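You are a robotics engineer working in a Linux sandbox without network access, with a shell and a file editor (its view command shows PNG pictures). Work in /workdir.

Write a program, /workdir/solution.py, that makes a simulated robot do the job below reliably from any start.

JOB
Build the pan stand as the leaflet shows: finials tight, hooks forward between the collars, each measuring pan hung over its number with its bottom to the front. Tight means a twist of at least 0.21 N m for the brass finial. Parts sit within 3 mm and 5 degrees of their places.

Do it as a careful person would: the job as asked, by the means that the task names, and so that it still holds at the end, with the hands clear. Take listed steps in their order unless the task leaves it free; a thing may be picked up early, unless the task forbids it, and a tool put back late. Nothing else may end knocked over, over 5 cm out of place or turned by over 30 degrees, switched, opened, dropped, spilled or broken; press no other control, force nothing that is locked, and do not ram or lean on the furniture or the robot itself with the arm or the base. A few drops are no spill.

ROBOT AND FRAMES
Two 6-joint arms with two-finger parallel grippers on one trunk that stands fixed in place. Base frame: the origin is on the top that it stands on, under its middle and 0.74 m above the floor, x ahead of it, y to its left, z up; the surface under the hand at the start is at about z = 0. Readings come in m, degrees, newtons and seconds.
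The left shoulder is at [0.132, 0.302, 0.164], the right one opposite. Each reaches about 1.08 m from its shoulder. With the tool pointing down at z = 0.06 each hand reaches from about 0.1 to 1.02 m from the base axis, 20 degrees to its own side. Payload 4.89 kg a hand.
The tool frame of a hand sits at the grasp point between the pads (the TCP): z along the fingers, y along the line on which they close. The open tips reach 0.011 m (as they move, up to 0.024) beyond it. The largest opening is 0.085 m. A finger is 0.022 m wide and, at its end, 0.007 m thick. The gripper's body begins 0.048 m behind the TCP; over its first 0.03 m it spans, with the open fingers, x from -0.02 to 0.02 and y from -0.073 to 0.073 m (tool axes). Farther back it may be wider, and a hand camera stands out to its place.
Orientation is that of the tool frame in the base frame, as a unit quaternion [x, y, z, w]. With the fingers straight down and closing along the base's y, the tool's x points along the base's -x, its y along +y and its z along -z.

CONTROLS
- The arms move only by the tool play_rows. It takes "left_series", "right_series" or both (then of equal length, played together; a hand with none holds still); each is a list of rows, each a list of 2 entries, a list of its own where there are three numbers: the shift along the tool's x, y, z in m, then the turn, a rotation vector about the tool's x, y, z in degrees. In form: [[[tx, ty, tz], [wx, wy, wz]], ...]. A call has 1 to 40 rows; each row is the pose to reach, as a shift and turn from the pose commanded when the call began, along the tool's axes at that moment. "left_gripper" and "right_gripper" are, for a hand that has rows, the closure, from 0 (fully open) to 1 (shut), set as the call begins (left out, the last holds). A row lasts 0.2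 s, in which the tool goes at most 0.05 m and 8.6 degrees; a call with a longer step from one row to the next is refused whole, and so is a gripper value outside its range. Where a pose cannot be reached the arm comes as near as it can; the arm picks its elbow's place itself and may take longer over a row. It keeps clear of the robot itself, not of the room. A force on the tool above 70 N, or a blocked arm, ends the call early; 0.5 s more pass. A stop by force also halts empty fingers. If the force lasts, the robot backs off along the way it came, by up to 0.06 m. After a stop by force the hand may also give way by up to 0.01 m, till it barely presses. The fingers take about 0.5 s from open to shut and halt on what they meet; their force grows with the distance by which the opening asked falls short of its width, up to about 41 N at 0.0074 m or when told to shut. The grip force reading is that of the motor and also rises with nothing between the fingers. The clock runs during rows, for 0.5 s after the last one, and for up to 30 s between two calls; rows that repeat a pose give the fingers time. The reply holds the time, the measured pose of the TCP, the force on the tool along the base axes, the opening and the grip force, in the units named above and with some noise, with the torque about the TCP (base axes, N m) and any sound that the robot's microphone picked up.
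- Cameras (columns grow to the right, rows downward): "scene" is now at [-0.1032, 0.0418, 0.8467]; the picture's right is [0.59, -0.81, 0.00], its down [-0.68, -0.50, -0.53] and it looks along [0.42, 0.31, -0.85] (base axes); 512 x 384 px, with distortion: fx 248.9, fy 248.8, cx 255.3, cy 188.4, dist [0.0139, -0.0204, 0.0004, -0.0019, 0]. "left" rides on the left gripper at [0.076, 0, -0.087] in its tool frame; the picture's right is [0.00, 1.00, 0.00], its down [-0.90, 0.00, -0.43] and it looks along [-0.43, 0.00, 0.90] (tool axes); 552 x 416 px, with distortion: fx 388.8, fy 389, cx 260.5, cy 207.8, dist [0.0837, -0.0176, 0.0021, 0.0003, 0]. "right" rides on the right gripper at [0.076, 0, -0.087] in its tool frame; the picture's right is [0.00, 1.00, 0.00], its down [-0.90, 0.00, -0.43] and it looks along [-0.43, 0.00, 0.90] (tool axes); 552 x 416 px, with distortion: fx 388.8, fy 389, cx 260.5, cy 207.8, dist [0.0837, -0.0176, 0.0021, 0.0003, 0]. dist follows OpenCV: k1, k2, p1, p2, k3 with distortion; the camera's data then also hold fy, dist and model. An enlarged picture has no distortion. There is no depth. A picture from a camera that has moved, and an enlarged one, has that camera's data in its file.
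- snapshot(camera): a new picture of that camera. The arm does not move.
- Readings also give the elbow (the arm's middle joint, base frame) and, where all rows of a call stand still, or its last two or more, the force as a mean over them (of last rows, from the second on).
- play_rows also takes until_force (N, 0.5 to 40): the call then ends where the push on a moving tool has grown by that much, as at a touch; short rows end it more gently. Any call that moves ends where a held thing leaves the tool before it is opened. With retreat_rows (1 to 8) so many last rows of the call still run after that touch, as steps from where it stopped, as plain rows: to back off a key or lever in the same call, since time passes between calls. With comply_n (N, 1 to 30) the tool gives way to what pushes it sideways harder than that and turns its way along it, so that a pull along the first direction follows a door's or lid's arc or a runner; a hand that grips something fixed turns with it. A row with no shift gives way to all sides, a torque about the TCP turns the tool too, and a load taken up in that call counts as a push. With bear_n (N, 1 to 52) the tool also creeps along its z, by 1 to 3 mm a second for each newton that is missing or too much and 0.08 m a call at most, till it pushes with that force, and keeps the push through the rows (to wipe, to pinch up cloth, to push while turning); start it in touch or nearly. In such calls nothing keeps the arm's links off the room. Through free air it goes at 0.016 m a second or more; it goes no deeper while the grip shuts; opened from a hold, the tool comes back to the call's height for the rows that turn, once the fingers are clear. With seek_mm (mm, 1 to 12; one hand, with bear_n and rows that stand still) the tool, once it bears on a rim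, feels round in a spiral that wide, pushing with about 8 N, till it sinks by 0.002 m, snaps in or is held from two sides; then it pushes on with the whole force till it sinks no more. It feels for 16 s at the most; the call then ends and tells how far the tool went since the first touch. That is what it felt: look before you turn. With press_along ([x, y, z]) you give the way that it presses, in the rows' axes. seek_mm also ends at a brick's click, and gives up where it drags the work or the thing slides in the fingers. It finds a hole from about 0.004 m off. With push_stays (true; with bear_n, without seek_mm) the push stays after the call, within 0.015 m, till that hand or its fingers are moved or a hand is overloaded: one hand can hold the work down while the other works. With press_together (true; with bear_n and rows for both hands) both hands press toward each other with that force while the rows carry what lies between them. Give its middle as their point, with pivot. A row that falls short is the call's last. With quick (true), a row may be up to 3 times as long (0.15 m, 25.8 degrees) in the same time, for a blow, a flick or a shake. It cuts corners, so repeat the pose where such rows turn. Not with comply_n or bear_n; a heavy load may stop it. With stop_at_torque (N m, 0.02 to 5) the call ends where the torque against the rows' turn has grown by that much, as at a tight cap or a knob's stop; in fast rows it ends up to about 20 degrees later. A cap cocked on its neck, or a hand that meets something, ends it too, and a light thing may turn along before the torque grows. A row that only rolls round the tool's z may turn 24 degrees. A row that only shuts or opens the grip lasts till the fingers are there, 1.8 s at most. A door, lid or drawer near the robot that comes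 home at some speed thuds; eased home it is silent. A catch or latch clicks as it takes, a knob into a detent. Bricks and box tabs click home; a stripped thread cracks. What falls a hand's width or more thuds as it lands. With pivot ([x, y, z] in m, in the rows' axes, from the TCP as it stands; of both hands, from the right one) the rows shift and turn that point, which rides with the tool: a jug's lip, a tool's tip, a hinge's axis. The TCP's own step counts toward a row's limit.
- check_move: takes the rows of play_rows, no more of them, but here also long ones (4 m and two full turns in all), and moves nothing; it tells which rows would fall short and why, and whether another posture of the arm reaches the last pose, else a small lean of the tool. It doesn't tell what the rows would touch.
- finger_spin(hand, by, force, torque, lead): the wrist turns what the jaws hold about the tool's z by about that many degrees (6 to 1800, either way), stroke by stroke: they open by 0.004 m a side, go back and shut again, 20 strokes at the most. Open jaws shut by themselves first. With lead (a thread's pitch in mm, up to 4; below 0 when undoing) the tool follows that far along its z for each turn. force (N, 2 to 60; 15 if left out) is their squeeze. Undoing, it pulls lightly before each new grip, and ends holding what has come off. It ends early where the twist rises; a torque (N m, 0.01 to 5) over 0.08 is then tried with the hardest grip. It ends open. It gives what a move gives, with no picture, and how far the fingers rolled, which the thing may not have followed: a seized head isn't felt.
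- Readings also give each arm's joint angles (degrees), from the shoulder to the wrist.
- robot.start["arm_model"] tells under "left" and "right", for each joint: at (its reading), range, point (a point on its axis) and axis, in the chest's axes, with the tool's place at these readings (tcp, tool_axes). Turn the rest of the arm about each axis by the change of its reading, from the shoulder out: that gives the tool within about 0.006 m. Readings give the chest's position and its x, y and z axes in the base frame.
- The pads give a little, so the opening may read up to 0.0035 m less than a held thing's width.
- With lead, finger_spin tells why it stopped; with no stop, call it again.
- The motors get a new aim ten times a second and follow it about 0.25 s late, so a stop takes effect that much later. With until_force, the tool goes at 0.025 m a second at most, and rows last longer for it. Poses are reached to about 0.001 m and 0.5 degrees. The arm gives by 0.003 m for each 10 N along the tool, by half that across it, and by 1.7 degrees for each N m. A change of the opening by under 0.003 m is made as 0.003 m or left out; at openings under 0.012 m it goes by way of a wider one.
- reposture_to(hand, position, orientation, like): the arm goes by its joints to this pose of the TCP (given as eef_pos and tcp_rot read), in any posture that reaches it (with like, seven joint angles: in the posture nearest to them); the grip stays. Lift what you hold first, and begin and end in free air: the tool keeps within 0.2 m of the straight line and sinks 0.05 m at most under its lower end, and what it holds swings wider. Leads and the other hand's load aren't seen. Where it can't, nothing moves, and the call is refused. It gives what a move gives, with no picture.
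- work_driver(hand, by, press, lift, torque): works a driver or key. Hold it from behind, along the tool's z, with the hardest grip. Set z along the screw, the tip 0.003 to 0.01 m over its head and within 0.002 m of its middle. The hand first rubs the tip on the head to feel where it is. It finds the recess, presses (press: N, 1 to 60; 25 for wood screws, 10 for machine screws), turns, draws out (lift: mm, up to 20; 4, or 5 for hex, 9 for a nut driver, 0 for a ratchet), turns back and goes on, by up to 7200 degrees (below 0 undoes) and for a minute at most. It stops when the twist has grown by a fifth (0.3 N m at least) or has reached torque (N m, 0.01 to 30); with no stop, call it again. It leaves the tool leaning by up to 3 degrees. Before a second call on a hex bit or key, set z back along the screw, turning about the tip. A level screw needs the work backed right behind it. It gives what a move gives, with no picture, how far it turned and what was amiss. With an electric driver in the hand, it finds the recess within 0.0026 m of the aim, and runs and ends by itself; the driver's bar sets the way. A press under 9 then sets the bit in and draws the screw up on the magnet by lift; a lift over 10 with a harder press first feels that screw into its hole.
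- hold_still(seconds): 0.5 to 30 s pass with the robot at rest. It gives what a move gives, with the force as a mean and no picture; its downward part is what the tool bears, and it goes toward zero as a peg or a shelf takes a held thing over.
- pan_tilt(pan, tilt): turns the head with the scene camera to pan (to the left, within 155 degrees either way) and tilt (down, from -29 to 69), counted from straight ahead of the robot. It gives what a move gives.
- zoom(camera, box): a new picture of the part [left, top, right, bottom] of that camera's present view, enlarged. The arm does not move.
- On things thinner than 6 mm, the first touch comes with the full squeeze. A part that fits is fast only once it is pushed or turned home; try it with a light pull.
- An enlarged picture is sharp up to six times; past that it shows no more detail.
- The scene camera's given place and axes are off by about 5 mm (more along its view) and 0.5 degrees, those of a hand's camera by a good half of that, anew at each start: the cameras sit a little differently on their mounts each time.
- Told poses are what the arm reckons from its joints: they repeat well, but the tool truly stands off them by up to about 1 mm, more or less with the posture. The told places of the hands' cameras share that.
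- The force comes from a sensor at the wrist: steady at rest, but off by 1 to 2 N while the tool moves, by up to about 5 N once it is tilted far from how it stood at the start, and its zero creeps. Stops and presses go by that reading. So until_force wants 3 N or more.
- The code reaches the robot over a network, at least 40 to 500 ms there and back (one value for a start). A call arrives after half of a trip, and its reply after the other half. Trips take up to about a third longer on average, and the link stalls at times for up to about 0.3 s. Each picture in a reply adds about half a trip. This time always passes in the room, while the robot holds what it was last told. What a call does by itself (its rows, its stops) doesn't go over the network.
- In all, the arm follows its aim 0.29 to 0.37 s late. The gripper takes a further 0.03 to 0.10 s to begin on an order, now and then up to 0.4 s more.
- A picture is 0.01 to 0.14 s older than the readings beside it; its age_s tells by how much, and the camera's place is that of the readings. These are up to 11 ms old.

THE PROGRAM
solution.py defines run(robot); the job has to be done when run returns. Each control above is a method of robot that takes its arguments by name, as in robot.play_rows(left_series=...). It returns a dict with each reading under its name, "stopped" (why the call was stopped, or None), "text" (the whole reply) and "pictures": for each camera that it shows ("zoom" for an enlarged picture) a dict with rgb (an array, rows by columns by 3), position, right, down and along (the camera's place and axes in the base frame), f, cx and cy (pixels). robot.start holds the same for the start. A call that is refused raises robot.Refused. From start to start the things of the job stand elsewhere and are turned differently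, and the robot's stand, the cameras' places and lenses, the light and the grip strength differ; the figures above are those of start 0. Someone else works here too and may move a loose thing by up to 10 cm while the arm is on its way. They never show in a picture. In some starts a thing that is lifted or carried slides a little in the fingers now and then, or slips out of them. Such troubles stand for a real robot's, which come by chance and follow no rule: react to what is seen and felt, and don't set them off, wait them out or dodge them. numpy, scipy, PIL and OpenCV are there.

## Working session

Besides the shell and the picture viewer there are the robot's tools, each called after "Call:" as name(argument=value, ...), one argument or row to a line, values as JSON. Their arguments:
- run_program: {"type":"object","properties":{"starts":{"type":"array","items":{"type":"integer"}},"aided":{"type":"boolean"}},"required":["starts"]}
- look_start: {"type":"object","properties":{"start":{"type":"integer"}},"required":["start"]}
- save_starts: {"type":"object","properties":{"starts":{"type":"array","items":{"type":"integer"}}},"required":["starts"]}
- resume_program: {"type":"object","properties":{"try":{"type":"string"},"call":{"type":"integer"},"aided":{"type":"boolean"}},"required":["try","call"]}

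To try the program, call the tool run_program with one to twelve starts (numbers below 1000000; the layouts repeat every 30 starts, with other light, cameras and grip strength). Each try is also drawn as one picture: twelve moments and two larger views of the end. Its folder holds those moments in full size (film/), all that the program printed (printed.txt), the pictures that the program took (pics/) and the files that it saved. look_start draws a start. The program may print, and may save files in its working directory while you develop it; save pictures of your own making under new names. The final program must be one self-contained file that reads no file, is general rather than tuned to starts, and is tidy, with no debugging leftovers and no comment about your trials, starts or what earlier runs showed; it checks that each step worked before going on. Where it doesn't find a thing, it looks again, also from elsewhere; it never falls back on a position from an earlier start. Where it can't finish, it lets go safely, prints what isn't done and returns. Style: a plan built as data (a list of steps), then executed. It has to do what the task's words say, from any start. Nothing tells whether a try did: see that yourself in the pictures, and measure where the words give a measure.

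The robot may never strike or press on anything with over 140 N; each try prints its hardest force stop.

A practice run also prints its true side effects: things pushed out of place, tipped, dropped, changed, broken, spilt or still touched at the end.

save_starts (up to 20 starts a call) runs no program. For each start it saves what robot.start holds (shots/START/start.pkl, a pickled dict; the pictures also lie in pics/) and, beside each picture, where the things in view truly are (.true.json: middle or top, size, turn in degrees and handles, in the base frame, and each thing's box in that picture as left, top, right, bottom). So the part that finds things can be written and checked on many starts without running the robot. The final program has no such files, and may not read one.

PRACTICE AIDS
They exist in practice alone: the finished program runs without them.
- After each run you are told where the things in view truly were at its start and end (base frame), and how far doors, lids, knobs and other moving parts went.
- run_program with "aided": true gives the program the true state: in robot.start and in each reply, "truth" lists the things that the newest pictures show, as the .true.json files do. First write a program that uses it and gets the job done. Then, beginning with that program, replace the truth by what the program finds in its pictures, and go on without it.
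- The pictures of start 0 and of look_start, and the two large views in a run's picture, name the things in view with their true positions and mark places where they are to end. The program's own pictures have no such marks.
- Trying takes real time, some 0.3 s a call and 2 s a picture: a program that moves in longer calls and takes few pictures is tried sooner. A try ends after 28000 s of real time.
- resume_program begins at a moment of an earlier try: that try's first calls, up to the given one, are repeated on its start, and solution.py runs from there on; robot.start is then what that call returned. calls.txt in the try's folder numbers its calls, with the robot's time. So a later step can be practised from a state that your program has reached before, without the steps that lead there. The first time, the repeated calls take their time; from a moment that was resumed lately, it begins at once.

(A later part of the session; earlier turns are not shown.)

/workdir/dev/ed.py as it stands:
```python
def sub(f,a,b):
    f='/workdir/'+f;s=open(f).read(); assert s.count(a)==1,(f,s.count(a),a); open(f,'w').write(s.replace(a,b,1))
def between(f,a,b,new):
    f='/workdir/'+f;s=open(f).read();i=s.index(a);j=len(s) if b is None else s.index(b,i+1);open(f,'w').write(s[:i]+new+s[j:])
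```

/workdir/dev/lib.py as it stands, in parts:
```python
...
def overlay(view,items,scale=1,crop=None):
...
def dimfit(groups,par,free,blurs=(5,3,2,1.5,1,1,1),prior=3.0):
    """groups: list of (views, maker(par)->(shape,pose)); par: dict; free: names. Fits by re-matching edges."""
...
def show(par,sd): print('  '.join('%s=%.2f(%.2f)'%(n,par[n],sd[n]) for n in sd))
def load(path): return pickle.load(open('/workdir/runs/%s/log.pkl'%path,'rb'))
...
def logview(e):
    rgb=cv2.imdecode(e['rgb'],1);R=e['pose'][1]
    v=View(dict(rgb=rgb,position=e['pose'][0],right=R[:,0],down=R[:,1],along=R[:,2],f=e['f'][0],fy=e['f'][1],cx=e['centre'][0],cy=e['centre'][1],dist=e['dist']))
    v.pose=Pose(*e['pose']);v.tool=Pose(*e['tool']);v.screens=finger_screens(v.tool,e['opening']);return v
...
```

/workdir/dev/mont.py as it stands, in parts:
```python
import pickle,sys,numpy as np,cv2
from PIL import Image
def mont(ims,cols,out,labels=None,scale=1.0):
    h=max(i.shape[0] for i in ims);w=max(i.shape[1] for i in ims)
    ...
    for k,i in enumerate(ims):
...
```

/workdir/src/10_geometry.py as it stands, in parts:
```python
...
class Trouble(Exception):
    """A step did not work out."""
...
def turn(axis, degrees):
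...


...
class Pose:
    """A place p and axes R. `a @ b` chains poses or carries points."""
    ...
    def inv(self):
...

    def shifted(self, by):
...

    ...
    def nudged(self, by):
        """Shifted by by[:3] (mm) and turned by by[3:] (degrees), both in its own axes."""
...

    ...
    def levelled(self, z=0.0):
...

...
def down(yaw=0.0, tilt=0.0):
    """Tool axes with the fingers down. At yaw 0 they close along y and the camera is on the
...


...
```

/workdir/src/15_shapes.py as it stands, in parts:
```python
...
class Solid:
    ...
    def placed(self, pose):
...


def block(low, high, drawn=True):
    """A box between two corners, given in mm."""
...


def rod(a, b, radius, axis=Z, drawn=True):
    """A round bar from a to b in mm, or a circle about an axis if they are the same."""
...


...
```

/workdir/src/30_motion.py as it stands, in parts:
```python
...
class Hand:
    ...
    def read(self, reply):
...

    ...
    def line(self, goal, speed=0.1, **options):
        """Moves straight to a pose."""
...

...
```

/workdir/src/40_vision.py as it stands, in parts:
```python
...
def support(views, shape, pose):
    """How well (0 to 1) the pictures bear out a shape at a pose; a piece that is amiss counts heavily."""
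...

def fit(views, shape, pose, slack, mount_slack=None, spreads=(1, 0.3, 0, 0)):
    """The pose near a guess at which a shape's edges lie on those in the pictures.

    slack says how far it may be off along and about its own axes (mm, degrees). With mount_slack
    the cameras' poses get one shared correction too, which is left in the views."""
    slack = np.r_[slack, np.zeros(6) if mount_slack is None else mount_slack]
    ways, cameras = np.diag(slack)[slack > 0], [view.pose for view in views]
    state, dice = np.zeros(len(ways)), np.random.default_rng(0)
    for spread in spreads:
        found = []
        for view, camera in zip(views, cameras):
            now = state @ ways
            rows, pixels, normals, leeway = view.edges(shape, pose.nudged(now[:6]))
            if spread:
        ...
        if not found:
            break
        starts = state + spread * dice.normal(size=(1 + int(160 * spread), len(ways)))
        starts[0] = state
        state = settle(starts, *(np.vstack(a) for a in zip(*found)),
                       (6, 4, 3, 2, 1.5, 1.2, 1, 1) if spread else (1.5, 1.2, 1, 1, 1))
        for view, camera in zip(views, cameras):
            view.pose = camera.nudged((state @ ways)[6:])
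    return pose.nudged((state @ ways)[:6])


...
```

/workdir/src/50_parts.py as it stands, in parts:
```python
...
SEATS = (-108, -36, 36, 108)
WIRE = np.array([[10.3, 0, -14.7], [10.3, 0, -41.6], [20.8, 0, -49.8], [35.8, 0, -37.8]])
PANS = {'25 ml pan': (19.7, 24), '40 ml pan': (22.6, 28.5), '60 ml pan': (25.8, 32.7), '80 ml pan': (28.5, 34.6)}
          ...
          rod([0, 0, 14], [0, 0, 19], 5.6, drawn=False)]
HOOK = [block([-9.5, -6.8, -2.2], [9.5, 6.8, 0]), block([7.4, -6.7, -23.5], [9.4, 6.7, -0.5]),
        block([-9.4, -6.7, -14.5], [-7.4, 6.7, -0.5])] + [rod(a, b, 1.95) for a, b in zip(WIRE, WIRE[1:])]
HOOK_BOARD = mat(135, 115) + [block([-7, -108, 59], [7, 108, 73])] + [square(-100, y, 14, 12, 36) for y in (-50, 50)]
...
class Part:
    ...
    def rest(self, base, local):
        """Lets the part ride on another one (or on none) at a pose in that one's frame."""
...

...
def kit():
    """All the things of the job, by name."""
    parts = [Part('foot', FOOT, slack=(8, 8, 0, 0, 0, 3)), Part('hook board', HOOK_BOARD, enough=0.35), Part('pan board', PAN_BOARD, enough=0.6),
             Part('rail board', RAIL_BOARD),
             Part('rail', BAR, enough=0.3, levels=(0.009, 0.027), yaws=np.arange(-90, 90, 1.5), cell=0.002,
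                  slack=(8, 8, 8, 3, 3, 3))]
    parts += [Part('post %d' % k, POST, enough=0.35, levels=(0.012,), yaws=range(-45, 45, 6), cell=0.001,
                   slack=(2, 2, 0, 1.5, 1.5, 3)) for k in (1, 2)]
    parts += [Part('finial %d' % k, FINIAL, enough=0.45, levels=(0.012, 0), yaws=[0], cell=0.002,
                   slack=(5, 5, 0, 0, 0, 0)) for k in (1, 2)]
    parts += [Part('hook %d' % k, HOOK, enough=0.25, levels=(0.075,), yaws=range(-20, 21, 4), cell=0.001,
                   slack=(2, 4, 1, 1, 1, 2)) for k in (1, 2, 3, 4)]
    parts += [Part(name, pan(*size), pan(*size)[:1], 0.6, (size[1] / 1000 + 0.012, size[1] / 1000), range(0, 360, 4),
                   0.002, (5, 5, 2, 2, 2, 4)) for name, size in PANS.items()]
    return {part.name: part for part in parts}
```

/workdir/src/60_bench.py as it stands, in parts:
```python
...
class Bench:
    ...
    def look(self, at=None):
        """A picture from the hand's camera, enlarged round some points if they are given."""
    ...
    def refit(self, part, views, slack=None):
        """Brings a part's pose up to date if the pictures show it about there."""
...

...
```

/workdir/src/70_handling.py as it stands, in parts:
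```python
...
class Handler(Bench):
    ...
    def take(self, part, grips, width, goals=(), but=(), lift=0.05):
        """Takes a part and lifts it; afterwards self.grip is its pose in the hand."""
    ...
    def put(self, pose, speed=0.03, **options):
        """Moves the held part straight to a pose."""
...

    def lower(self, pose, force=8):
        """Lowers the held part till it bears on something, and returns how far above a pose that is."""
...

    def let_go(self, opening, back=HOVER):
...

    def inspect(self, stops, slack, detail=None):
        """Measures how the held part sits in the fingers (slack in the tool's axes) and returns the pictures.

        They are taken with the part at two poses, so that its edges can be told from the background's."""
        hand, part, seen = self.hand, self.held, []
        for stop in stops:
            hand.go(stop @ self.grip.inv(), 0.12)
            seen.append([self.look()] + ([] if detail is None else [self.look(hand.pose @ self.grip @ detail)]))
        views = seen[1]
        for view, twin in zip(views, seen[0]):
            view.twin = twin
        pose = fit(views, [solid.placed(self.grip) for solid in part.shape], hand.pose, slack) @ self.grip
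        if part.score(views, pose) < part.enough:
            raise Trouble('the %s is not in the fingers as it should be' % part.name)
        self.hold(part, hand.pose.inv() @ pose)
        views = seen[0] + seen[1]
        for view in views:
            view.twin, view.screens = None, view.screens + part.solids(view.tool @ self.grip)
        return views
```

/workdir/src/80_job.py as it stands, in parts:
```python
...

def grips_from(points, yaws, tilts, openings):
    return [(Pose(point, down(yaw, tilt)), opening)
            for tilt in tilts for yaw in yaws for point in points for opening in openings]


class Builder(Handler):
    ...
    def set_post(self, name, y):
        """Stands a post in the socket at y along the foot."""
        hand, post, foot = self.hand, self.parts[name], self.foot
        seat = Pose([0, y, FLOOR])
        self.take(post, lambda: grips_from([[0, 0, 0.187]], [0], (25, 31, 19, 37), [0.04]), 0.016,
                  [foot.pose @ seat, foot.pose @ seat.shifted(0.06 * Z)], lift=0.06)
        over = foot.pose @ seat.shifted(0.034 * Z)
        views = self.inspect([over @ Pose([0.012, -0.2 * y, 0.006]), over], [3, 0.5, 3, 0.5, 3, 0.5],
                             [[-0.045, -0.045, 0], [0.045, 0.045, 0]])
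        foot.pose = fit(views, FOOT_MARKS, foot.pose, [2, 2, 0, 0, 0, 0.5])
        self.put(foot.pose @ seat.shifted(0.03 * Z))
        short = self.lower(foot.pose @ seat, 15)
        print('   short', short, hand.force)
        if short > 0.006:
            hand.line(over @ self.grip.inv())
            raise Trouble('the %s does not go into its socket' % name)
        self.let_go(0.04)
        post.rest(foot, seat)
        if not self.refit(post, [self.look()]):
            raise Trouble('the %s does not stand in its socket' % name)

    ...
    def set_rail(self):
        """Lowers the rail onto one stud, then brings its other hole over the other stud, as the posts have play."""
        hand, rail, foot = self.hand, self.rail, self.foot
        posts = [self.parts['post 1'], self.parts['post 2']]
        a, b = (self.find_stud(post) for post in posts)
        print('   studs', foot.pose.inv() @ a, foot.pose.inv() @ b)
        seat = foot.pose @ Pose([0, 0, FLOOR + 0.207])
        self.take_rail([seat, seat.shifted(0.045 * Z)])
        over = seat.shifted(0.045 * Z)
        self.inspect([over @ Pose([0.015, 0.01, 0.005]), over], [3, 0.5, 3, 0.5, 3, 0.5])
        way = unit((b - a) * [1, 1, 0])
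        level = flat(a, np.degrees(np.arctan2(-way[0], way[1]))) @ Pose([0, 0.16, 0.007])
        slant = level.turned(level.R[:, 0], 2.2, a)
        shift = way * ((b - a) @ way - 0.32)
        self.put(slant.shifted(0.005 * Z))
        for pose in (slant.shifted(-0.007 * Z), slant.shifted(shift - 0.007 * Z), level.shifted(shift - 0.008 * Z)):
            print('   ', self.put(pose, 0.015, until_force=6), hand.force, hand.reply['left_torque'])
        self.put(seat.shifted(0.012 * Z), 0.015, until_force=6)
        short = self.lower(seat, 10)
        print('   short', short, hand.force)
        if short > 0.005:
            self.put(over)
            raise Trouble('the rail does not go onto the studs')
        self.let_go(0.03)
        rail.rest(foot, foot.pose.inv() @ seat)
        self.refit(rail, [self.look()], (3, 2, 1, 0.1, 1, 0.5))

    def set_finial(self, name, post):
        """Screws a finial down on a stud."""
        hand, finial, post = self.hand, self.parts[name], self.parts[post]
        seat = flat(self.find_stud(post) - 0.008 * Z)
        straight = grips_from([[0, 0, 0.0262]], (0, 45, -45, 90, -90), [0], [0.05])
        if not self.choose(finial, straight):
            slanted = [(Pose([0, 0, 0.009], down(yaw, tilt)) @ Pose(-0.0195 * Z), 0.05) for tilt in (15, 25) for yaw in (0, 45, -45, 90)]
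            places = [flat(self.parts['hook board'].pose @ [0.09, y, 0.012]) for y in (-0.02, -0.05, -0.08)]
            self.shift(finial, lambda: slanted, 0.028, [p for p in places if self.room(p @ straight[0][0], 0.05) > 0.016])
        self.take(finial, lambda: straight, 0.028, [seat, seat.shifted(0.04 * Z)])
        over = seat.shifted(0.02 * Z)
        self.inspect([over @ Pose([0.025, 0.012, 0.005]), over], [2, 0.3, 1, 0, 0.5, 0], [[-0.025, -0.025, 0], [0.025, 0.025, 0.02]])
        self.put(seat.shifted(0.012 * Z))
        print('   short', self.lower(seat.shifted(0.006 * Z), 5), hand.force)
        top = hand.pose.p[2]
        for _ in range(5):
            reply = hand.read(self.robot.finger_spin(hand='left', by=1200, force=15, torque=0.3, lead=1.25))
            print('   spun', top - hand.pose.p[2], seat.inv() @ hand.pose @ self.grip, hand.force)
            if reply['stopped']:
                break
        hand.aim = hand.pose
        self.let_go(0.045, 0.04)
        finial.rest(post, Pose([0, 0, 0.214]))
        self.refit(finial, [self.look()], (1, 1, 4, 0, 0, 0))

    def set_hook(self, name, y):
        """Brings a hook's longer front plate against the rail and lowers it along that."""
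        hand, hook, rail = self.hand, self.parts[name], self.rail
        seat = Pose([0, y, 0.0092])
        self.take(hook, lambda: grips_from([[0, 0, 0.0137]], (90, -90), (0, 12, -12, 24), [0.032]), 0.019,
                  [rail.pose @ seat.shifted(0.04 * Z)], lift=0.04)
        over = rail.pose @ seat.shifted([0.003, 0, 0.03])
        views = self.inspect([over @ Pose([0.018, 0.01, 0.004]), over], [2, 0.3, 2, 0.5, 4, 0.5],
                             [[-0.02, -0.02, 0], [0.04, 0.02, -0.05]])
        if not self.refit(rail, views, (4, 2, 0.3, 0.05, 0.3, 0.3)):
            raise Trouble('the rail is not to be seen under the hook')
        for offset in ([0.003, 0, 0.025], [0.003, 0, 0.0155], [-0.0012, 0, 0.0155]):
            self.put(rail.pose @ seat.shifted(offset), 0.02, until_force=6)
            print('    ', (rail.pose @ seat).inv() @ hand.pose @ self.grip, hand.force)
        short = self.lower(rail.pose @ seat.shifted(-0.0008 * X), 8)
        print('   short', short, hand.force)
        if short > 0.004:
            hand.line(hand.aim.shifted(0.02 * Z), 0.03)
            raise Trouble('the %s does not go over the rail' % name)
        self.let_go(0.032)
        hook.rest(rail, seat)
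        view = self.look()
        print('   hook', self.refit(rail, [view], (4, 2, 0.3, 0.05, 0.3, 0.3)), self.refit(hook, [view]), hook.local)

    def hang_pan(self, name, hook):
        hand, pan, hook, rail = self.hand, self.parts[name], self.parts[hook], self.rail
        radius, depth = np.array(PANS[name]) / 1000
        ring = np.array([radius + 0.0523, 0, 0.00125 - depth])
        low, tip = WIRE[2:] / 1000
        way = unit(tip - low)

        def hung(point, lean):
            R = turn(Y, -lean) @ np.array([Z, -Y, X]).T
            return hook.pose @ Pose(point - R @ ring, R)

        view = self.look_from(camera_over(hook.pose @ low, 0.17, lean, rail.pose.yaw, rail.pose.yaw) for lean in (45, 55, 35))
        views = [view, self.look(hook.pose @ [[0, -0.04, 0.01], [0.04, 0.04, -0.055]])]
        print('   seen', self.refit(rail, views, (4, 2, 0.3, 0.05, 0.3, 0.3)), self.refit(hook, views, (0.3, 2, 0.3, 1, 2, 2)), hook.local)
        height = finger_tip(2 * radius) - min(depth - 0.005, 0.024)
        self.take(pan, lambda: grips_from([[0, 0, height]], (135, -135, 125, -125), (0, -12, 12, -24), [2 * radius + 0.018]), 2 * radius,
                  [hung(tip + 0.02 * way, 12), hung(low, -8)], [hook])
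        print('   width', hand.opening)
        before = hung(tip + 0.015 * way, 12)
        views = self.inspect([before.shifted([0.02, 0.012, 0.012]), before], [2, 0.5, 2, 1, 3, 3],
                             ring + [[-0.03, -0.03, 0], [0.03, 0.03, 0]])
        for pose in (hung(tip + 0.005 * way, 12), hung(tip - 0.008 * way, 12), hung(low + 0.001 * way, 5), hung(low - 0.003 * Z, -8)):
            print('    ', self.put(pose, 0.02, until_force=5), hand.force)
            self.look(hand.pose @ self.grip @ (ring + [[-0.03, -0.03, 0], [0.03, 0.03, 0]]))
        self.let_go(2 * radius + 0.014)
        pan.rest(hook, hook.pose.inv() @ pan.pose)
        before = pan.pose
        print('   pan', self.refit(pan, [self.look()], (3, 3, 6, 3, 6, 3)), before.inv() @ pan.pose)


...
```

View /workdir/pics/a.png

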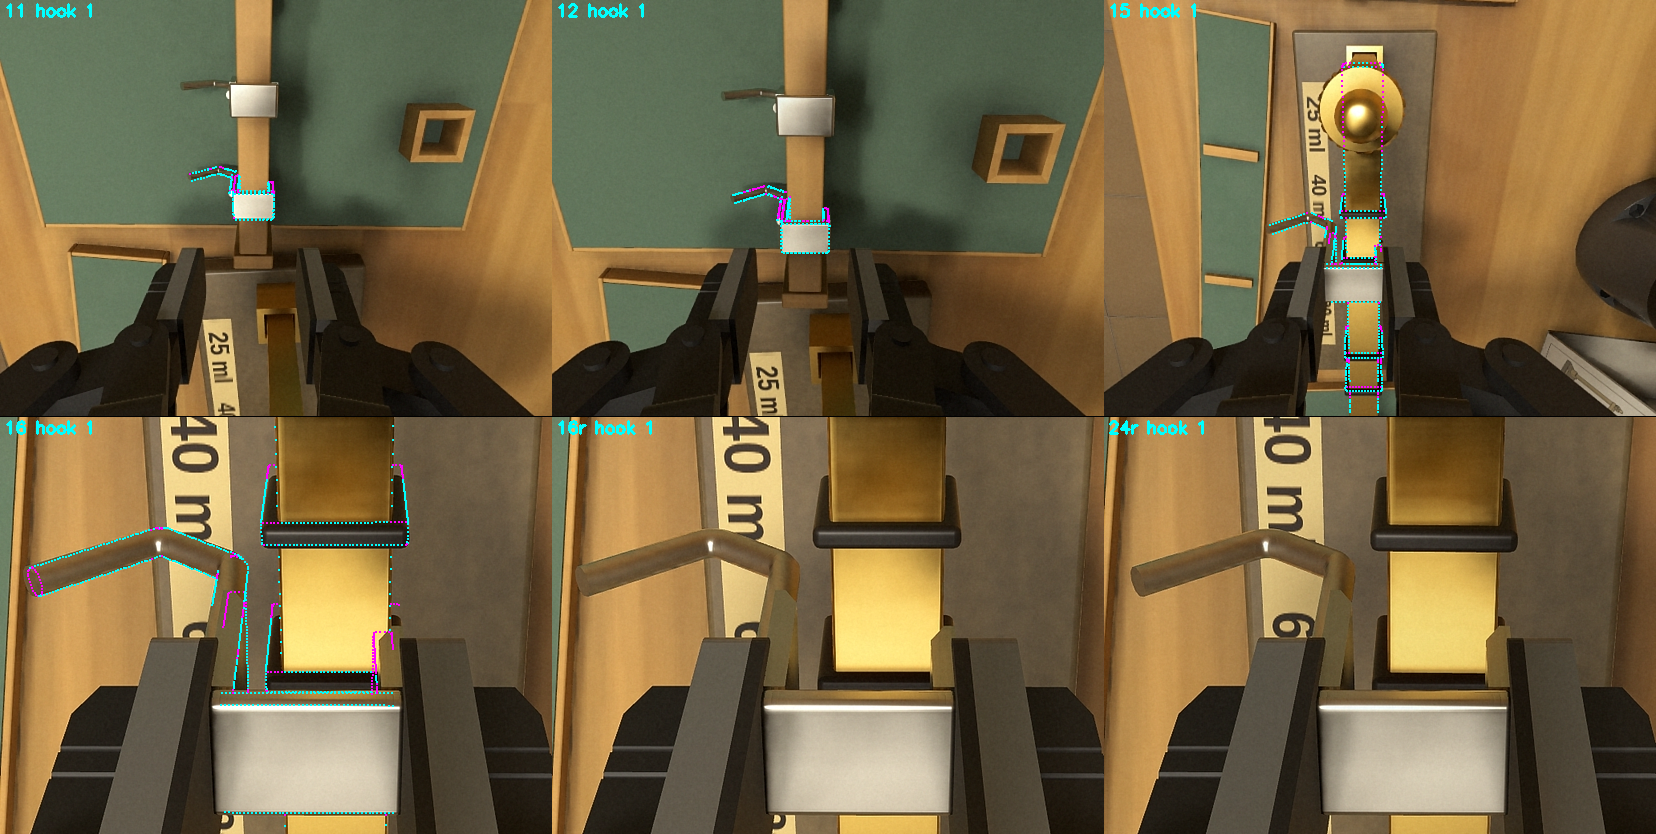

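```bash
cd /workdir/dev; cat > v32.py <<'E'
from lib import *
L=load('025_start19')
g=lambda im:(255*(im/255.)**0.6).astype(np.uint8)
v=logview(L[16]);im=cv2.resize(v.rgb[90:320,180:430],None,fx=3.5,fy=3.5,interpolation=cv2.INTER_CUBIC)
v2=logview(L[12]);im2=cv2.resize(v2.rgb[75:265,160:330],None,fx=4.2,fy=4.2,interpolation=cv2.INTER_CUBIC)
mont([g(im),g(im2)],2,'/workdir/pics/a.png')
E
python3 v32.py
```

```text
(no output)
```

View /workdir/pics/a.png

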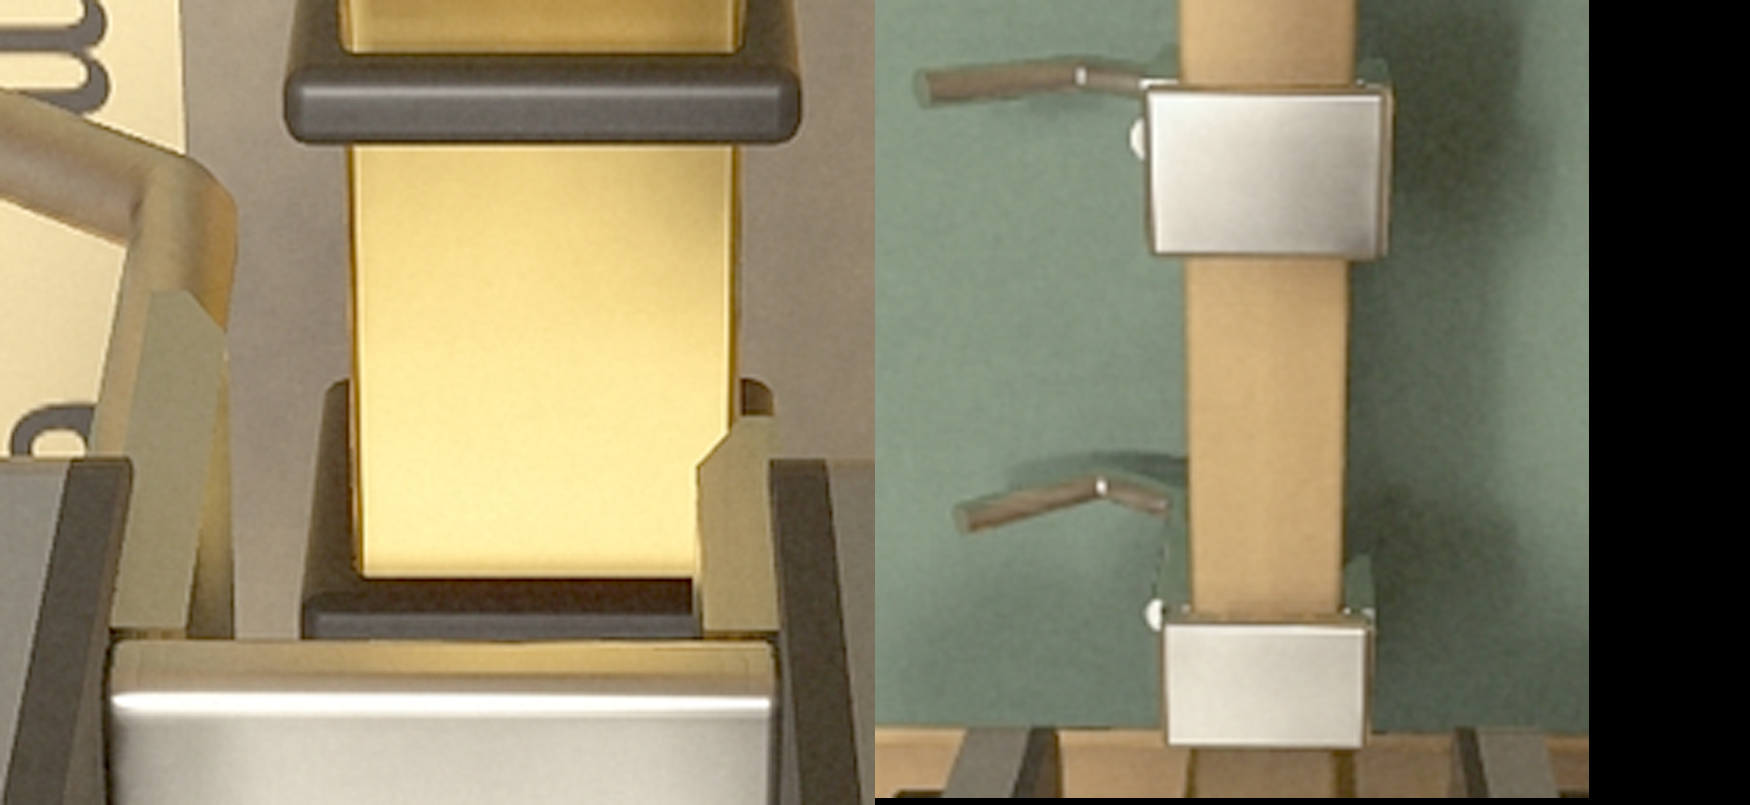

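```bash
cd /workdir/dev; cat > v33.py <<'E'
from lib import *
par=dict(a=9.5,b=6.8,t=2.2,pi=7.35,po=9.4,pb=6.7,fl=22,bl=13.5,wx=10.3,w1=-41.6,w2x=20.8,w2=-49.8,w3x=35.8,w3=-37.8,wr=1.95,z=0)
def shape(p):
    W=np.array([[p['wx'],0,-14.7],[p['wx'],0,p['w1']],[p['w2x'],0,p['w2']],[p['w3x'],0,p['w3']]])
    return [block([-p['a'],-p['b'],-p['t']],[p['a'],p['b'],0]),block([p['pi'],-p['pb'],-p['fl']],[p['po'],p['pb'],-1]),block([-p['po'],-p['pb'],-p['bl']],[-p['pi'],p['pb'],-1])]+[rod(a,b,p['wr']) for a,b in zip(W,W[1:])]
L0=load('023_start19');L=load('025_start19');L1=load('024_start19')
B=Pose(*L0[16]['parts']['hook board']);scr=[s.placed(B) for s in HOOK_BOARD[2:3]]
groups=[]
for k,y in ((4,0.072),(3,0.024),(2,-0.024)):
    vs=[logview(L0[n]) for n in (16,17,23,24)]+[logview(L[n]) for n in (2,3,4,5,11,12)]+[logview(L1[n]) for n in (2,3,8)]
    for v in vs: v.screens+=scr
    par['x%d'%k]=par['y%d'%k]=0
    groups.append((vs,lambda p,k=k,y=y:(shape(p),B@Pose([p['x%d'%k]/1000,y+p['y%d'%k]/1000,0.075+p['z']/1000]))))
par,sd=dimfit(groups,par,list(par),blurs=(3,2,1.5,1,1,1));show(par,sd)
P=groups[0][1](par)[1]
# the tool at the grip
T=Pose(*L[13]['parts']['hook 4'])@Pose(*L[13]['grip']).inv()
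G=T.inv()@P;print('grip',G, 'assumed',Pose(*L[13]['grip']))
v=logview(L[16]);v.twin=logview(L[14]);v2=logview(L[15]);v2.twin=logview(L[13])
for c in ('hx','hy','hz','hr'): par[c]=0
hand=([v,v2],lambda p:(shape(p),(v.tool@G).nudged([p['hx'],p['hy'],p['hz'],p['hr'],0,0])))
par,sd=dimfit([hand],par,['hx','hy','hz','hr'],blurs=(8,5,3,2,1.5,1,1,1));show(par,sd)
par['hy']=par['hz']=par['hr']=0
par,sd=dimfit(groups+[hand],par,[k for k in par if k not in('hy','hz','hr')],blurs=(5,3,2,1.5,1,1,1));show(par,sd)
v.twin=None
mont([overlay(v,[hand[1](par)],2,(900,700)),overlay(groups[0][0][9],[groups[0][1](par)],5,(700,700))],2,'/workdir/pics/a.png')
E
python3 v33.py
```

```text
a=9.39(0.03)  b=6.32(0.04)  t=0.05(0.17)  pi=6.70(0.28)  po=9.23(0.05)  pb=6.69(0.13)  fl=20.97(2.89)  bl=16.23(0.93)  wx=10.57(0.05)  w1=-42.42(0.43)  w2x=20.98(0.23)  w2=-50.23(0.21)  w3x=36.14(0.08)  w3=-38.41(0.21)  wr=1.97(0.02)  z=0.61(0.13)  x4=0.35(0.05)  y4=0.86(0.05)  x3=0.39(0.04)  y3=1.01(0.03)  x2=0.31(0.04)  y2=0.82(0.03)
grip [ 1.2 -0.  11.6] mm [ -89.74   -0.74 -179.31] deg assumed [ 0.   0.  13.7] mm [-90.   0. 180.] deg
hx=0.27(0.04)  hy=-0.86(0.09)  hz=0.60(0.14)  hr=0.72(0.04)
a=9.40(0.04)  b=6.13(0.02)  t=0.05(0.05)  pi=7.64(0.06)  po=9.36(0.05)  pb=6.20(0.05)  fl=24.33(1.14)  bl=16.27(0.78)  wx=10.59(0.05)  w1=-42.42(0.13)  w2x=21.23(0.11)  w2=-50.23(0.08)  w3x=36.24(0.07)  w3=-38.03(0.08)  wr=1.99(0.01)  z=0.48(0.08)  x4=0.31(0.06)  y4=0.82(0.05)  x3=0.38(0.04)  y3=0.98(0.03)  x2=0.28(0.04)  y2=0.82(0.03)  hx=0.29(0.05)
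```

View /workdir/pics/a.png

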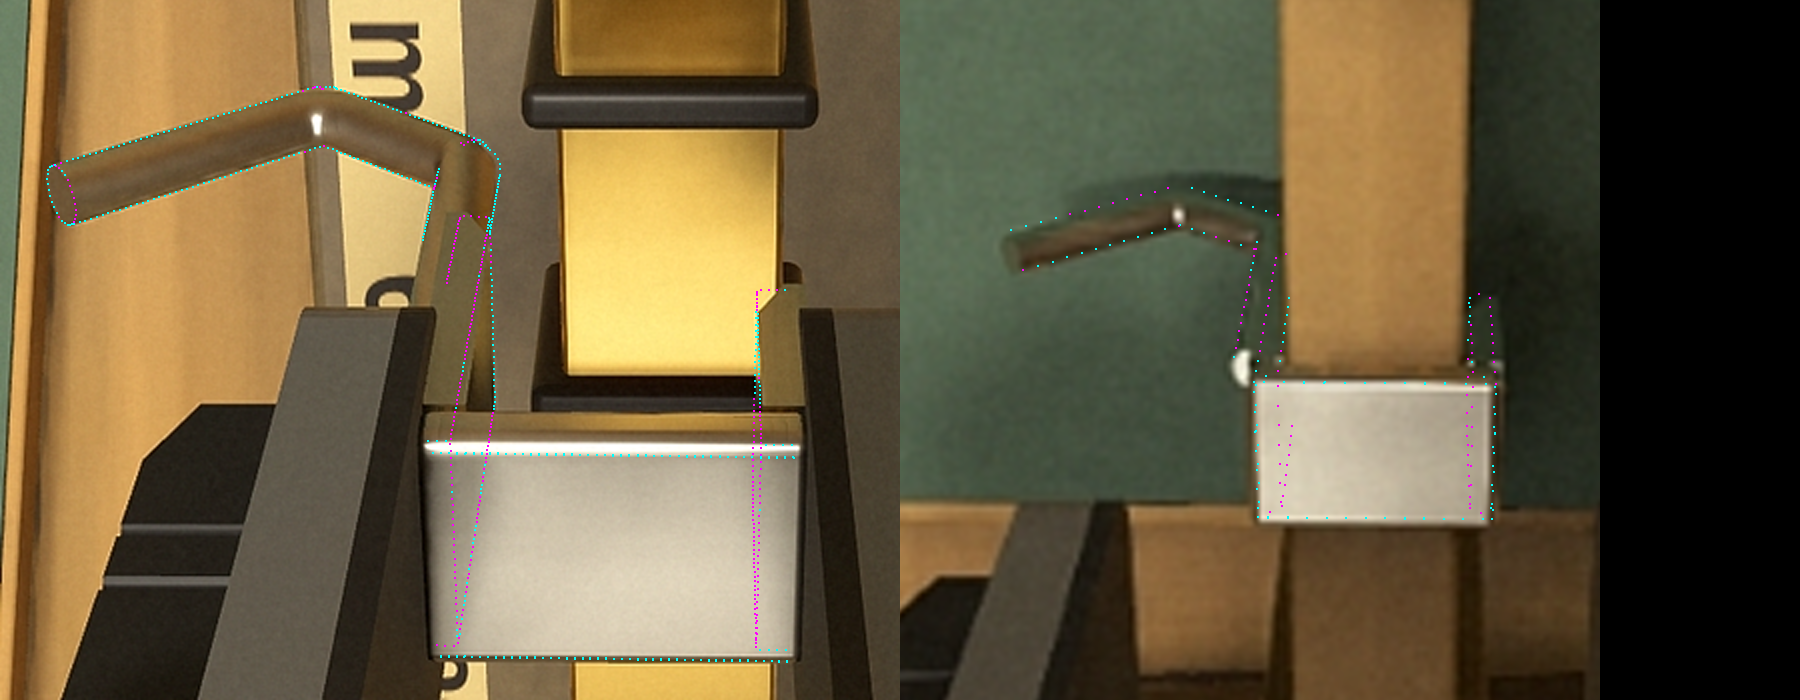

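```bash
cd /workdir/dev; cat > v34.py <<'E'
from lib import *
par=dict(h=6.9,L=172,c=9.0,ct=1.5,cd=10.5,s1=36,s2=108)
def shape(p):
    return [block([-p['h'],-p['L'],-p['h']],[p['h'],p['L'],p['h']])]+[block([-p['c'],y+d-p['ct'],-p['c']],[p['c'],y+d+p['ct'],p['c']]) for y in(-p['s2'],-p['s1'],p['s1'],p['s2']) for d in(-p['cd'],p['cd'])]
L0=load('023_start19');L=load('025_start19')
groups=[]
def add(tag,vs,P,scr=()):
    for c in 'xyzabc': par[tag+c]=0
    for v in vs: v.screens+=scr
    groups.append((vs,lambda p:(shape(p),P.nudged([p[tag+c] for c in 'xyzabc']))))
add('A',[logview(L0[n]) for n in range(34,42)],Pose(*L0[41]['parts']['rail']))
add('B',[logview(L[n]) for n in (10,13,14,15,16)],Pose(*L[17]['parts']['rail']))
par,sd=dimfit(groups,par,list(par),blurs=(5,3,2,1.5,1,1,1));show(par,sd)
print(groups[0][1](par)[1],groups[1][1](par)[1])
mont([overlay(groups[1][0][4],[groups[1][1](par)],2,(700,600)),overlay(groups[0][0][7],[groups[0][1](par)],3,(900,600))],2,'/workdir/pics/a.png')
E
python3 v34.py
```

```text
h=6.82(0.01)  L=173.47(0.06)  c=8.85(0.02)  ct=1.53(0.02)  cd=10.45(0.02)  s1=35.96(0.05)  s2=107.38(0.03)  Ax=0.29(0.02)  Ay=0.19(0.03)  Az=1.11(0.07)  Aa=0.85(0.03)  Ab=-0.50(0.12)  Ac=-0.14(0.01)  Bx=0.13(0.06)  By=1.31(0.06)  Bz=1.01(0.12)  Ba=2.16(0.08)  Bb=1.12(0.14)  Bc=-0.15(0.03)
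[497.6 411.1  23.9] mm [-5.77 -1.03 -0.43] deg [360.5 415.4 226.4] mm [2.82 0.73 0.64] deg
```

View /workdir/pics/a.png

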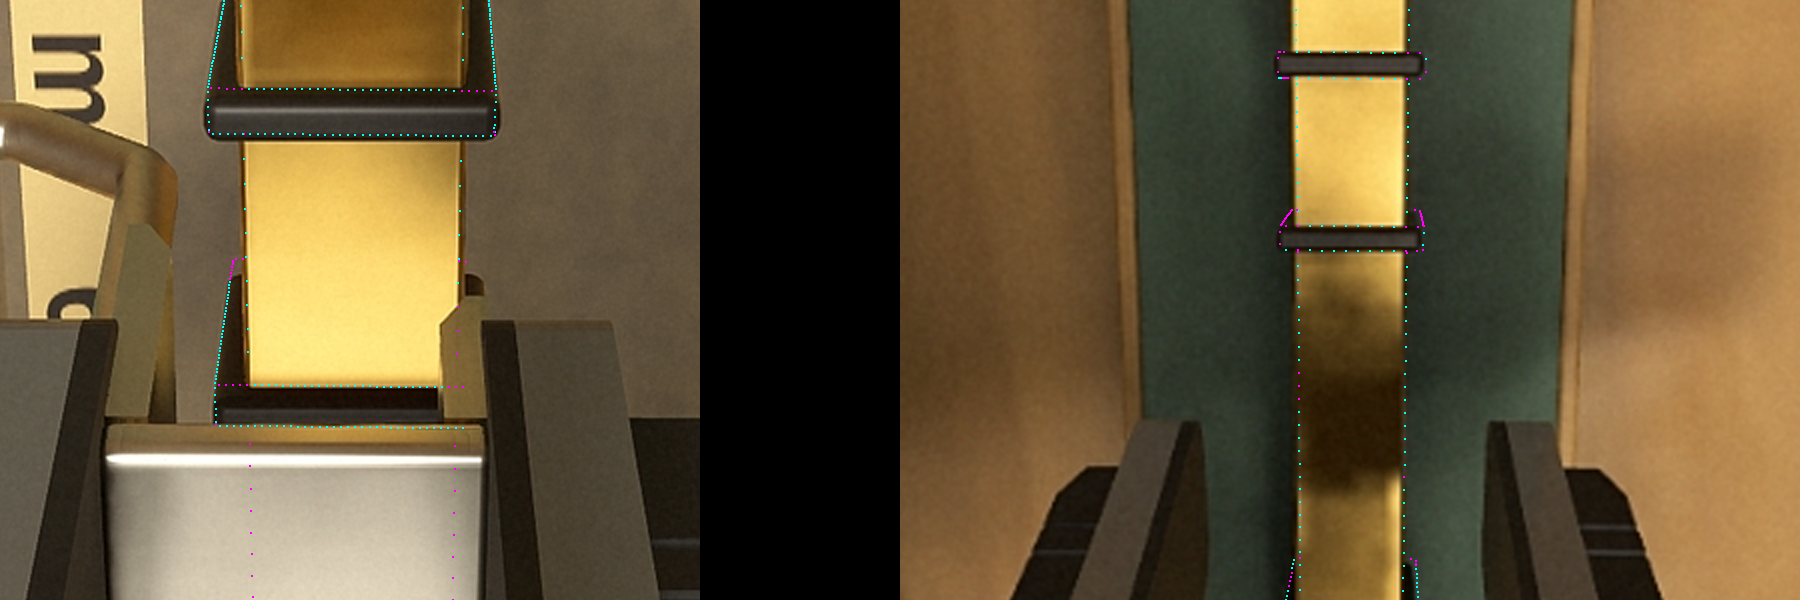

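```bash
cd /workdir/dev; cat > v34.py <<'E'
from lib import *
par=dict(h=6.9,L=172,c=9.0,ct=1.5,cd=10.5,s1=36,s2=108)
def shape(p):
    return [block([-p['h'],-p['L'],-p['h']],[p['h'],p['L'],p['h']])]+[block([-p['c'],y+d-p['ct'],-p['c']],[p['c'],y+d+p['ct'],p['c']]) for y in(-p['s2'],-p['s1'],p['s1'],p['s2']) for d in(-p['cd'],p['cd'])]
groups=[]
def add(tag,vs,P,scr=()):
    for c in 'xyzc': par[tag+c]=0
    for v in vs: v.screens+=scr
    groups.append((vs,lambda p:(shape(p),P.nudged([p[tag+'x'],p[tag+'y'],p[tag+'z'],0,0,p[tag+'c']]))))
for t,run in (('AB','023_start19'),('CD','023_start2')):
    L0=load(run)
    add(t[0],[logview(L0[n]) for n in range(34,42)],Pose(*L0[41]['parts']['rail']).levelled(0.025))
    add(t[1],[logview(L0[n]) for n in (44,45,46,49,50,51,52)],Pose(*L0[47]['parts']['rail']).levelled(0.2283))
L=load('025_start19')
add('E',[logview(L[n]) for n in (10,13,14,15,16)],Pose(*L[17]['parts']['rail']).levelled(0.2283))
par,sd=dimfit(groups,par,list(par),blurs=(8,5,3,2,1.5,1,1,1));show(par,sd)
for g in groups: print(g[1](par)[1],support(g[0],*g[1](par)))
mont([overlay(groups[1][0][0],[groups[1][1](par)],2,(1100,400)),overlay(groups[4][0][4],[groups[4][1](par)],2,(600,400))],2,'/workdir/pics/a.png')
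E
python3 v34.py
```

```text
h=6.79(0.01)  L=171.57(0.03)  c=8.72(0.01)  ct=1.69(0.01)  cd=10.48(0.01)  s1=36.00(0.03)  s2=107.87(0.02)  Ax=0.19(0.02)  Ay=0.85(0.02)  Az=-0.26(0.04)  Ac=-0.15(0.01)  Bx=0.15(0.04)  By=0.45(0.03)  Bz=-0.10(0.06)  Bc=0.08(0.02)  Cx=0.15(0.01)  Cy=-0.13(0.02)  Cz=-1.09(0.03)  Cc=-0.03(0.01)  Dx=0.22(0.03)  Dy=-0.77(0.03)  Dz=-0.64(0.06)  Dc=0.23(0.01)  Ex=0.28(0.03)  Ey=0.90(0.04)  Ez=-1.08(0.09)  Ec=-0.18(0.02)
[497.6 411.8  24.7] mm [-5.78  0.    0.  ] deg 0.565367104186442
[361.3 414.5 228.2] mm [2.82 0.   0.  ] deg 0.6800555613775664
[470.1 520.6  23.9] mm [-0.04  0.    0.  ] deg 0.63057631494762
[336.8 523.7 227.7] mm [7.14 0.   0.  ] deg 0.6488919266806396
[360.7 415.  227.2] mm [2.79 0.   0.  ] deg 0.5728198268456872
```

View /workdir/pics/a.png

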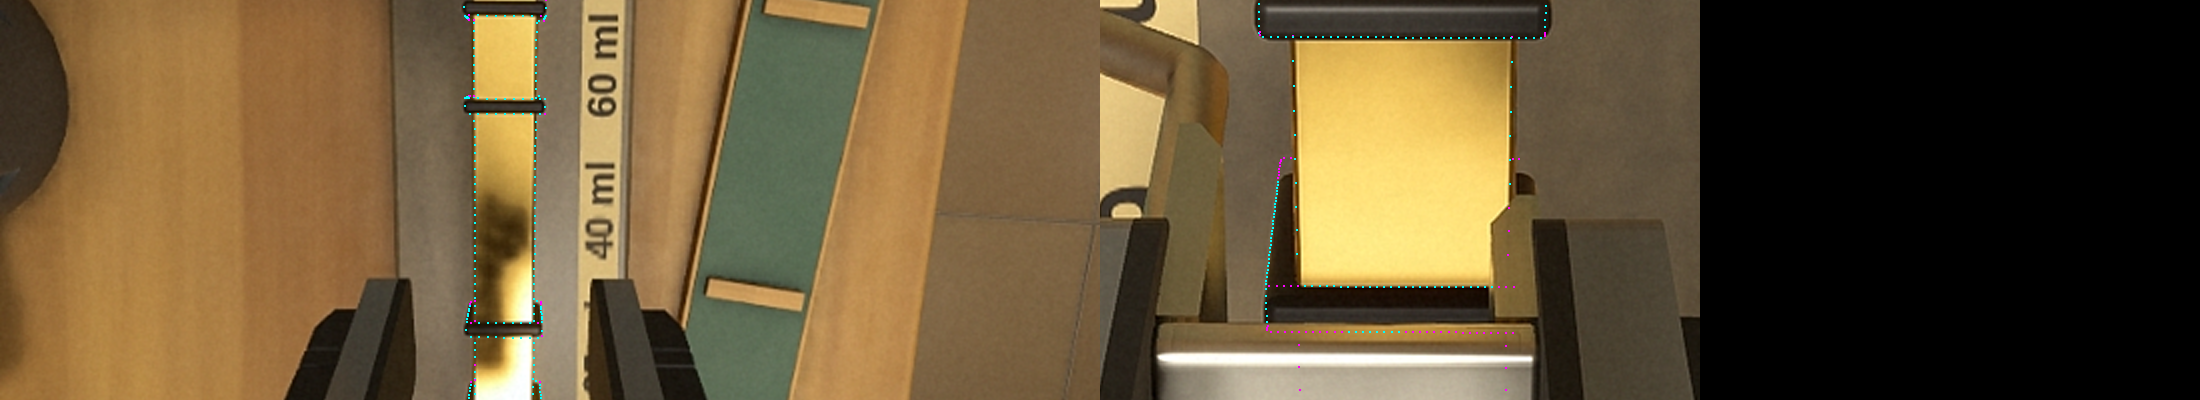

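```bash
cd /workdir/dev; python3 - <<'E'
from ed import *
sub('src/40_vision.py','''def fit(views, shape, pose, slack, mount_slack=None, spreads=(1, 0.3, 0, 0)):
    """The pose near a guess at which a shape's edges lie on those in the pictures.

    slack says how far it may be off along and about its own axes (mm, degrees). With mount_slack
    the cameras' poses get one shared correction too, which is left in the views."""
''','''def fit(views, shape, guess, slack, mount_slack=None, spreads=(1, 0.3, 0, 0), frame=None):
    """The pose near a guess at which a shape's edges lie on those in the pictures.

    slack says how far it may be off (mm, degrees) along and about the base's axes, or those of a frame.
    With mount_slack the cameras' poses get one shared correction too, which is left in the views."""
    pose = frame or Pose(guess.p)
    local = pose.inv() @ guess
    shape = [solid.placed(local) for solid in shape]
''')
sub('src/40_vision.py',"    return pose.nudged((state @ ways)[:6])\n","    return pose.nudged((state @ ways)[:6]) @ local\n")
sub('src/70_handling.py','''    def inspect(self, stops, slack, detail=None):
        """Measures how the held part sits in the fingers (slack in the tool's axes) and returns the pictures.
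''','''    def inspect(self, stops, depth, swing, detail=None):
        """Measures how the held part sits in the fingers and returns the pictures. It may have slid between
        the pads, by depth (mm) along the line of sight, and turned about them by swing (degrees).
''')
sub('src/70_handling.py',"""        pose = fit(views, [solid.placed(self.grip) for solid in part.shape], hand.pose, slack) @ self.grip
""","""        sight = hand.pose @ Pose(0.018 * Z, turn(Y, -36))
        pose = fit(views, part.shape, hand.pose @ self.grip, (3, 0.4, depth, 0.3, swing, 0.3), frame=sight)
""")
sub('src/80_job.py',"over], [3, 0.5, 3, 0.5, 3, 0.5],\n","over], 3, 3,\n")
sub('src/80_job.py',"over], [3, 0.5, 3, 0.5, 3, 0.5])","over], 1, 3)")
sub('src/80_job.py',"over], [2, 0.3, 1, 0, 0.5, 0],","over], 1, 0.5,")
sub('src/80_job.py',"before], [2, 0.5, 2, 1, 3, 3],","before], 2, 3,")
sub('src/80_job.py',"self.refit(rail, [self.look()], (3, 2, 1, 0.1, 1, 0.5))","self.refit(rail, [self.look()], SWAY)")
sub('src/80_job.py',"""def grips_from(""","""SWAY = (4, 3, 0, 0, 0, 0.7)


def grips_from(""")
s=open('/workdir/src/80_job.py').read()
s=s.replace("(4, 2, 0.3, 0.05, 0.3, 0.3)","SWAY");open('/workdir/src/80_job.py','w').write(s)
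between('src/80_job.py',"    def set_hook","    def hang_pan",'''    def set_hook(self, name, y):
        """Lowers a hook between two collars. It is held by the fingers' corners, which fit between them too."""
        hand, hook, rail = self.hand, self.parts[name], self.rail
        seat = Pose([0, y, 0.0092])
        grips = [(Pose(R=down(yaw, tilt)) @ Pose([0.0045, 0, -0.0191]), 0.032) for tilt in (35, 28) for yaw in (90, -90)]
        self.take(hook, lambda: grips, 0.019, [rail.pose @ seat, rail.pose @ seat.shifted(0.04 * Z)], [rail], lift=0.04)
        over = rail.pose @ seat.shifted([0.002, 0, 0.03])
        views = self.inspect([over @ Pose([0.018, 0.01, 0.004]), over], 0, 3, [[-0.025, -0.02, 0], [0.04, 0.02, -0.05]])
        if not self.refit(rail, views, SWAY):
            raise Trouble('the rail is not to be seen under the hook')
        for offset in ([0.001, 0, 0.026], [0.001, 0, 0.018], [0, 0, 0.016]):
            self.put(rail.pose @ seat.shifted(offset), 0.02, until_force=6)
            print('    ', (rail.pose @ seat).inv() @ hand.pose @ self.grip, hand.force)
        short = self.lower(rail.pose @ seat, 8)
        print('   short', short, hand.force)
        if short > 0.008:
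            hand.line(hand.aim.shifted(0.02 * Z), 0.03)
            raise Trouble('the %s does not go over the rail' % name)
        self.look()
        self.let_go(0.032)
        hook.rest(rail, seat)
        view = self.look()
        print('   hook', self.refit(rail, [view], SWAY), self.refit(hook, [view]), hook.local)

''')
sub('src/50_parts.py',"WIRE = np.array([[10.3, 0, -14.7], [10.3, 0, -41.6], [20.8, 0, -49.8], [35.8, 0, -37.8]])","WIRE = np.array([[10.5, 0, -14.7], [10.5, 0, -42], [21.1, 0, -49.8], [36.1, 0, -37.6]])")
sub('src/50_parts.py',"""HOOK = [block([-9.5, -6.8, -2.2], [9.5, 6.8, 0]), block([7.4, -6.7, -23.5], [9.4, 6.7, -0.5]),
        block([-9.4, -6.7, -14.5], [-7.4, 6.7, -0.5])] + [rod(a, b, 1.95) for a, b in zip(WIRE, WIRE[1:])]""",
"""HOOK = [block([-9.4, -6.8, -2.2], [9.4, 6.8, 0]), block([7.3, -6.7, -23], [9.3, 6.7, -0.5]),
        block([-9.3, -6.7, -15.5], [-7.3, 6.7, -0.5])] + [rod(a, b, 2) for a, b in zip(WIRE, WIRE[1:])]""")
sub('src/50_parts.py',"slack=(2, 4, 1, 1, 1, 2))","slack=(2, 4, 0, 0.3, 1, 2))")
sub('src/50_parts.py',"""BAR = [block([-6.9, -172, -6.9], [6.9, 172, 6.9])] + \\
      [block([-8.8, y + d - 1.5, -8.8], [8.8, y + d + 1.5, 8.8])""","""BAR = [block([-6.85, -171.8, -6.85], [6.85, 171.8, 6.85])] + \\
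      [block([-8.75, y + d - 1.7, -8.75], [8.75, y + d + 1.7, 8.75])""")
sub('src/50_parts.py',"slack=(8, 8, 8, 3, 3, 3))]","slack=(8, 8, 8, 3, 3, 3))]")
E
cat > v35.py <<'E'
from lib import *
# patch a saved state: level the rail, refit posts/finials as built
import shutil
f='/workdir/runs/025_start19/states.pkl';S=pickle.load(open(f,'rb'))
p=Pose(*S[12]['parts']['rail']).levelled(0.2283);S[12]['parts']['rail']=(p.p,p.R)
pickle.dump(S,open(f,'wb'))
E
python3 v35.py; cd ..; python3 dev/mk.py from=025_start19:12 until=17
```

```text
resume 025_start19 call 190 hook 1
```

Call:
resume_program(
  try="025_start19",
  call=190,
)

```text
start 19: the program ran to its end; ended at 803 s after 99 calls; force stops 0; side effects: none; picture: runs/026_start19/film.png
truly, at the start (base frame, m): limestone foot middle [0.289, 0.414, 0.024], turned 82.0 degrees; square brass post middle [0.285, 0.035, 0.123], turned 90.0 degrees; square brass post middle [0.285, 0.135, 0.123], turned 90.0 degrees; collared brass rail middle [0.497, 0.412, 0.025], turned 84.0 degrees; saddle hook middle [0.399, 0.013, 0.049], turned 90.0 degrees; saddle hook middle [0.399, 0.061, 0.049], turned 90.0 degrees; saddle hook middle [0.399, 0.109, 0.049], turned 90.0 degrees; saddle hook middle [0.399, 0.157, 0.049], turned 90.0 degrees; small measuring pan middle [0.457, 0.809, 0.026], turned -85.0 degrees; large measuring pan middle [0.465, 0.709, 0.029], turned -85.0 degrees; brass finial middle [0.48, 0.035, 0.027], turned 90.0 degrees; brass finial middle [0.48, 0.135, 0.027], turned 90.0 degrees; hook board middle [0.385, 0.085, 0.037], turned 90.0 degrees; rail board middle [0.497, 0.412, 0.009], turned 84.0 degrees; pan board middle [0.38, 0.752, 0.006], turned 95.0 degrees
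truly, at the end (base frame, m): limestone foot middle [0.361, 0.414, 0.024], turned 93.0 degrees; square brass post middle [0.353, 0.574, 0.132], turned 91.0 degrees; square brass post middle [0.369, 0.254, 0.132], turned 91.0 degrees; collared brass rail middle [0.361, 0.414, 0.228], turned 93.0 degrees; saddle hook middle [0.377, 0.38, 0.212], turned 94.0 degrees; saddle hook middle [0.381, 0.307, 0.212], turned 93.0 degrees; brass finial middle [0.369, 0.254, 0.25], turned 61.0 degrees; rail board middle [0.497, 0.412, 0.009], turned 84.0 degrees; hook board middle [0.385, 0.086, 0.037], turned 90.0 degrees
25 ml pan | Not done: 25 ml pan, 40 ml pan, 60 ml pan, 80 ml pan
END clock 803 real 116 calls 289 pics 38
```

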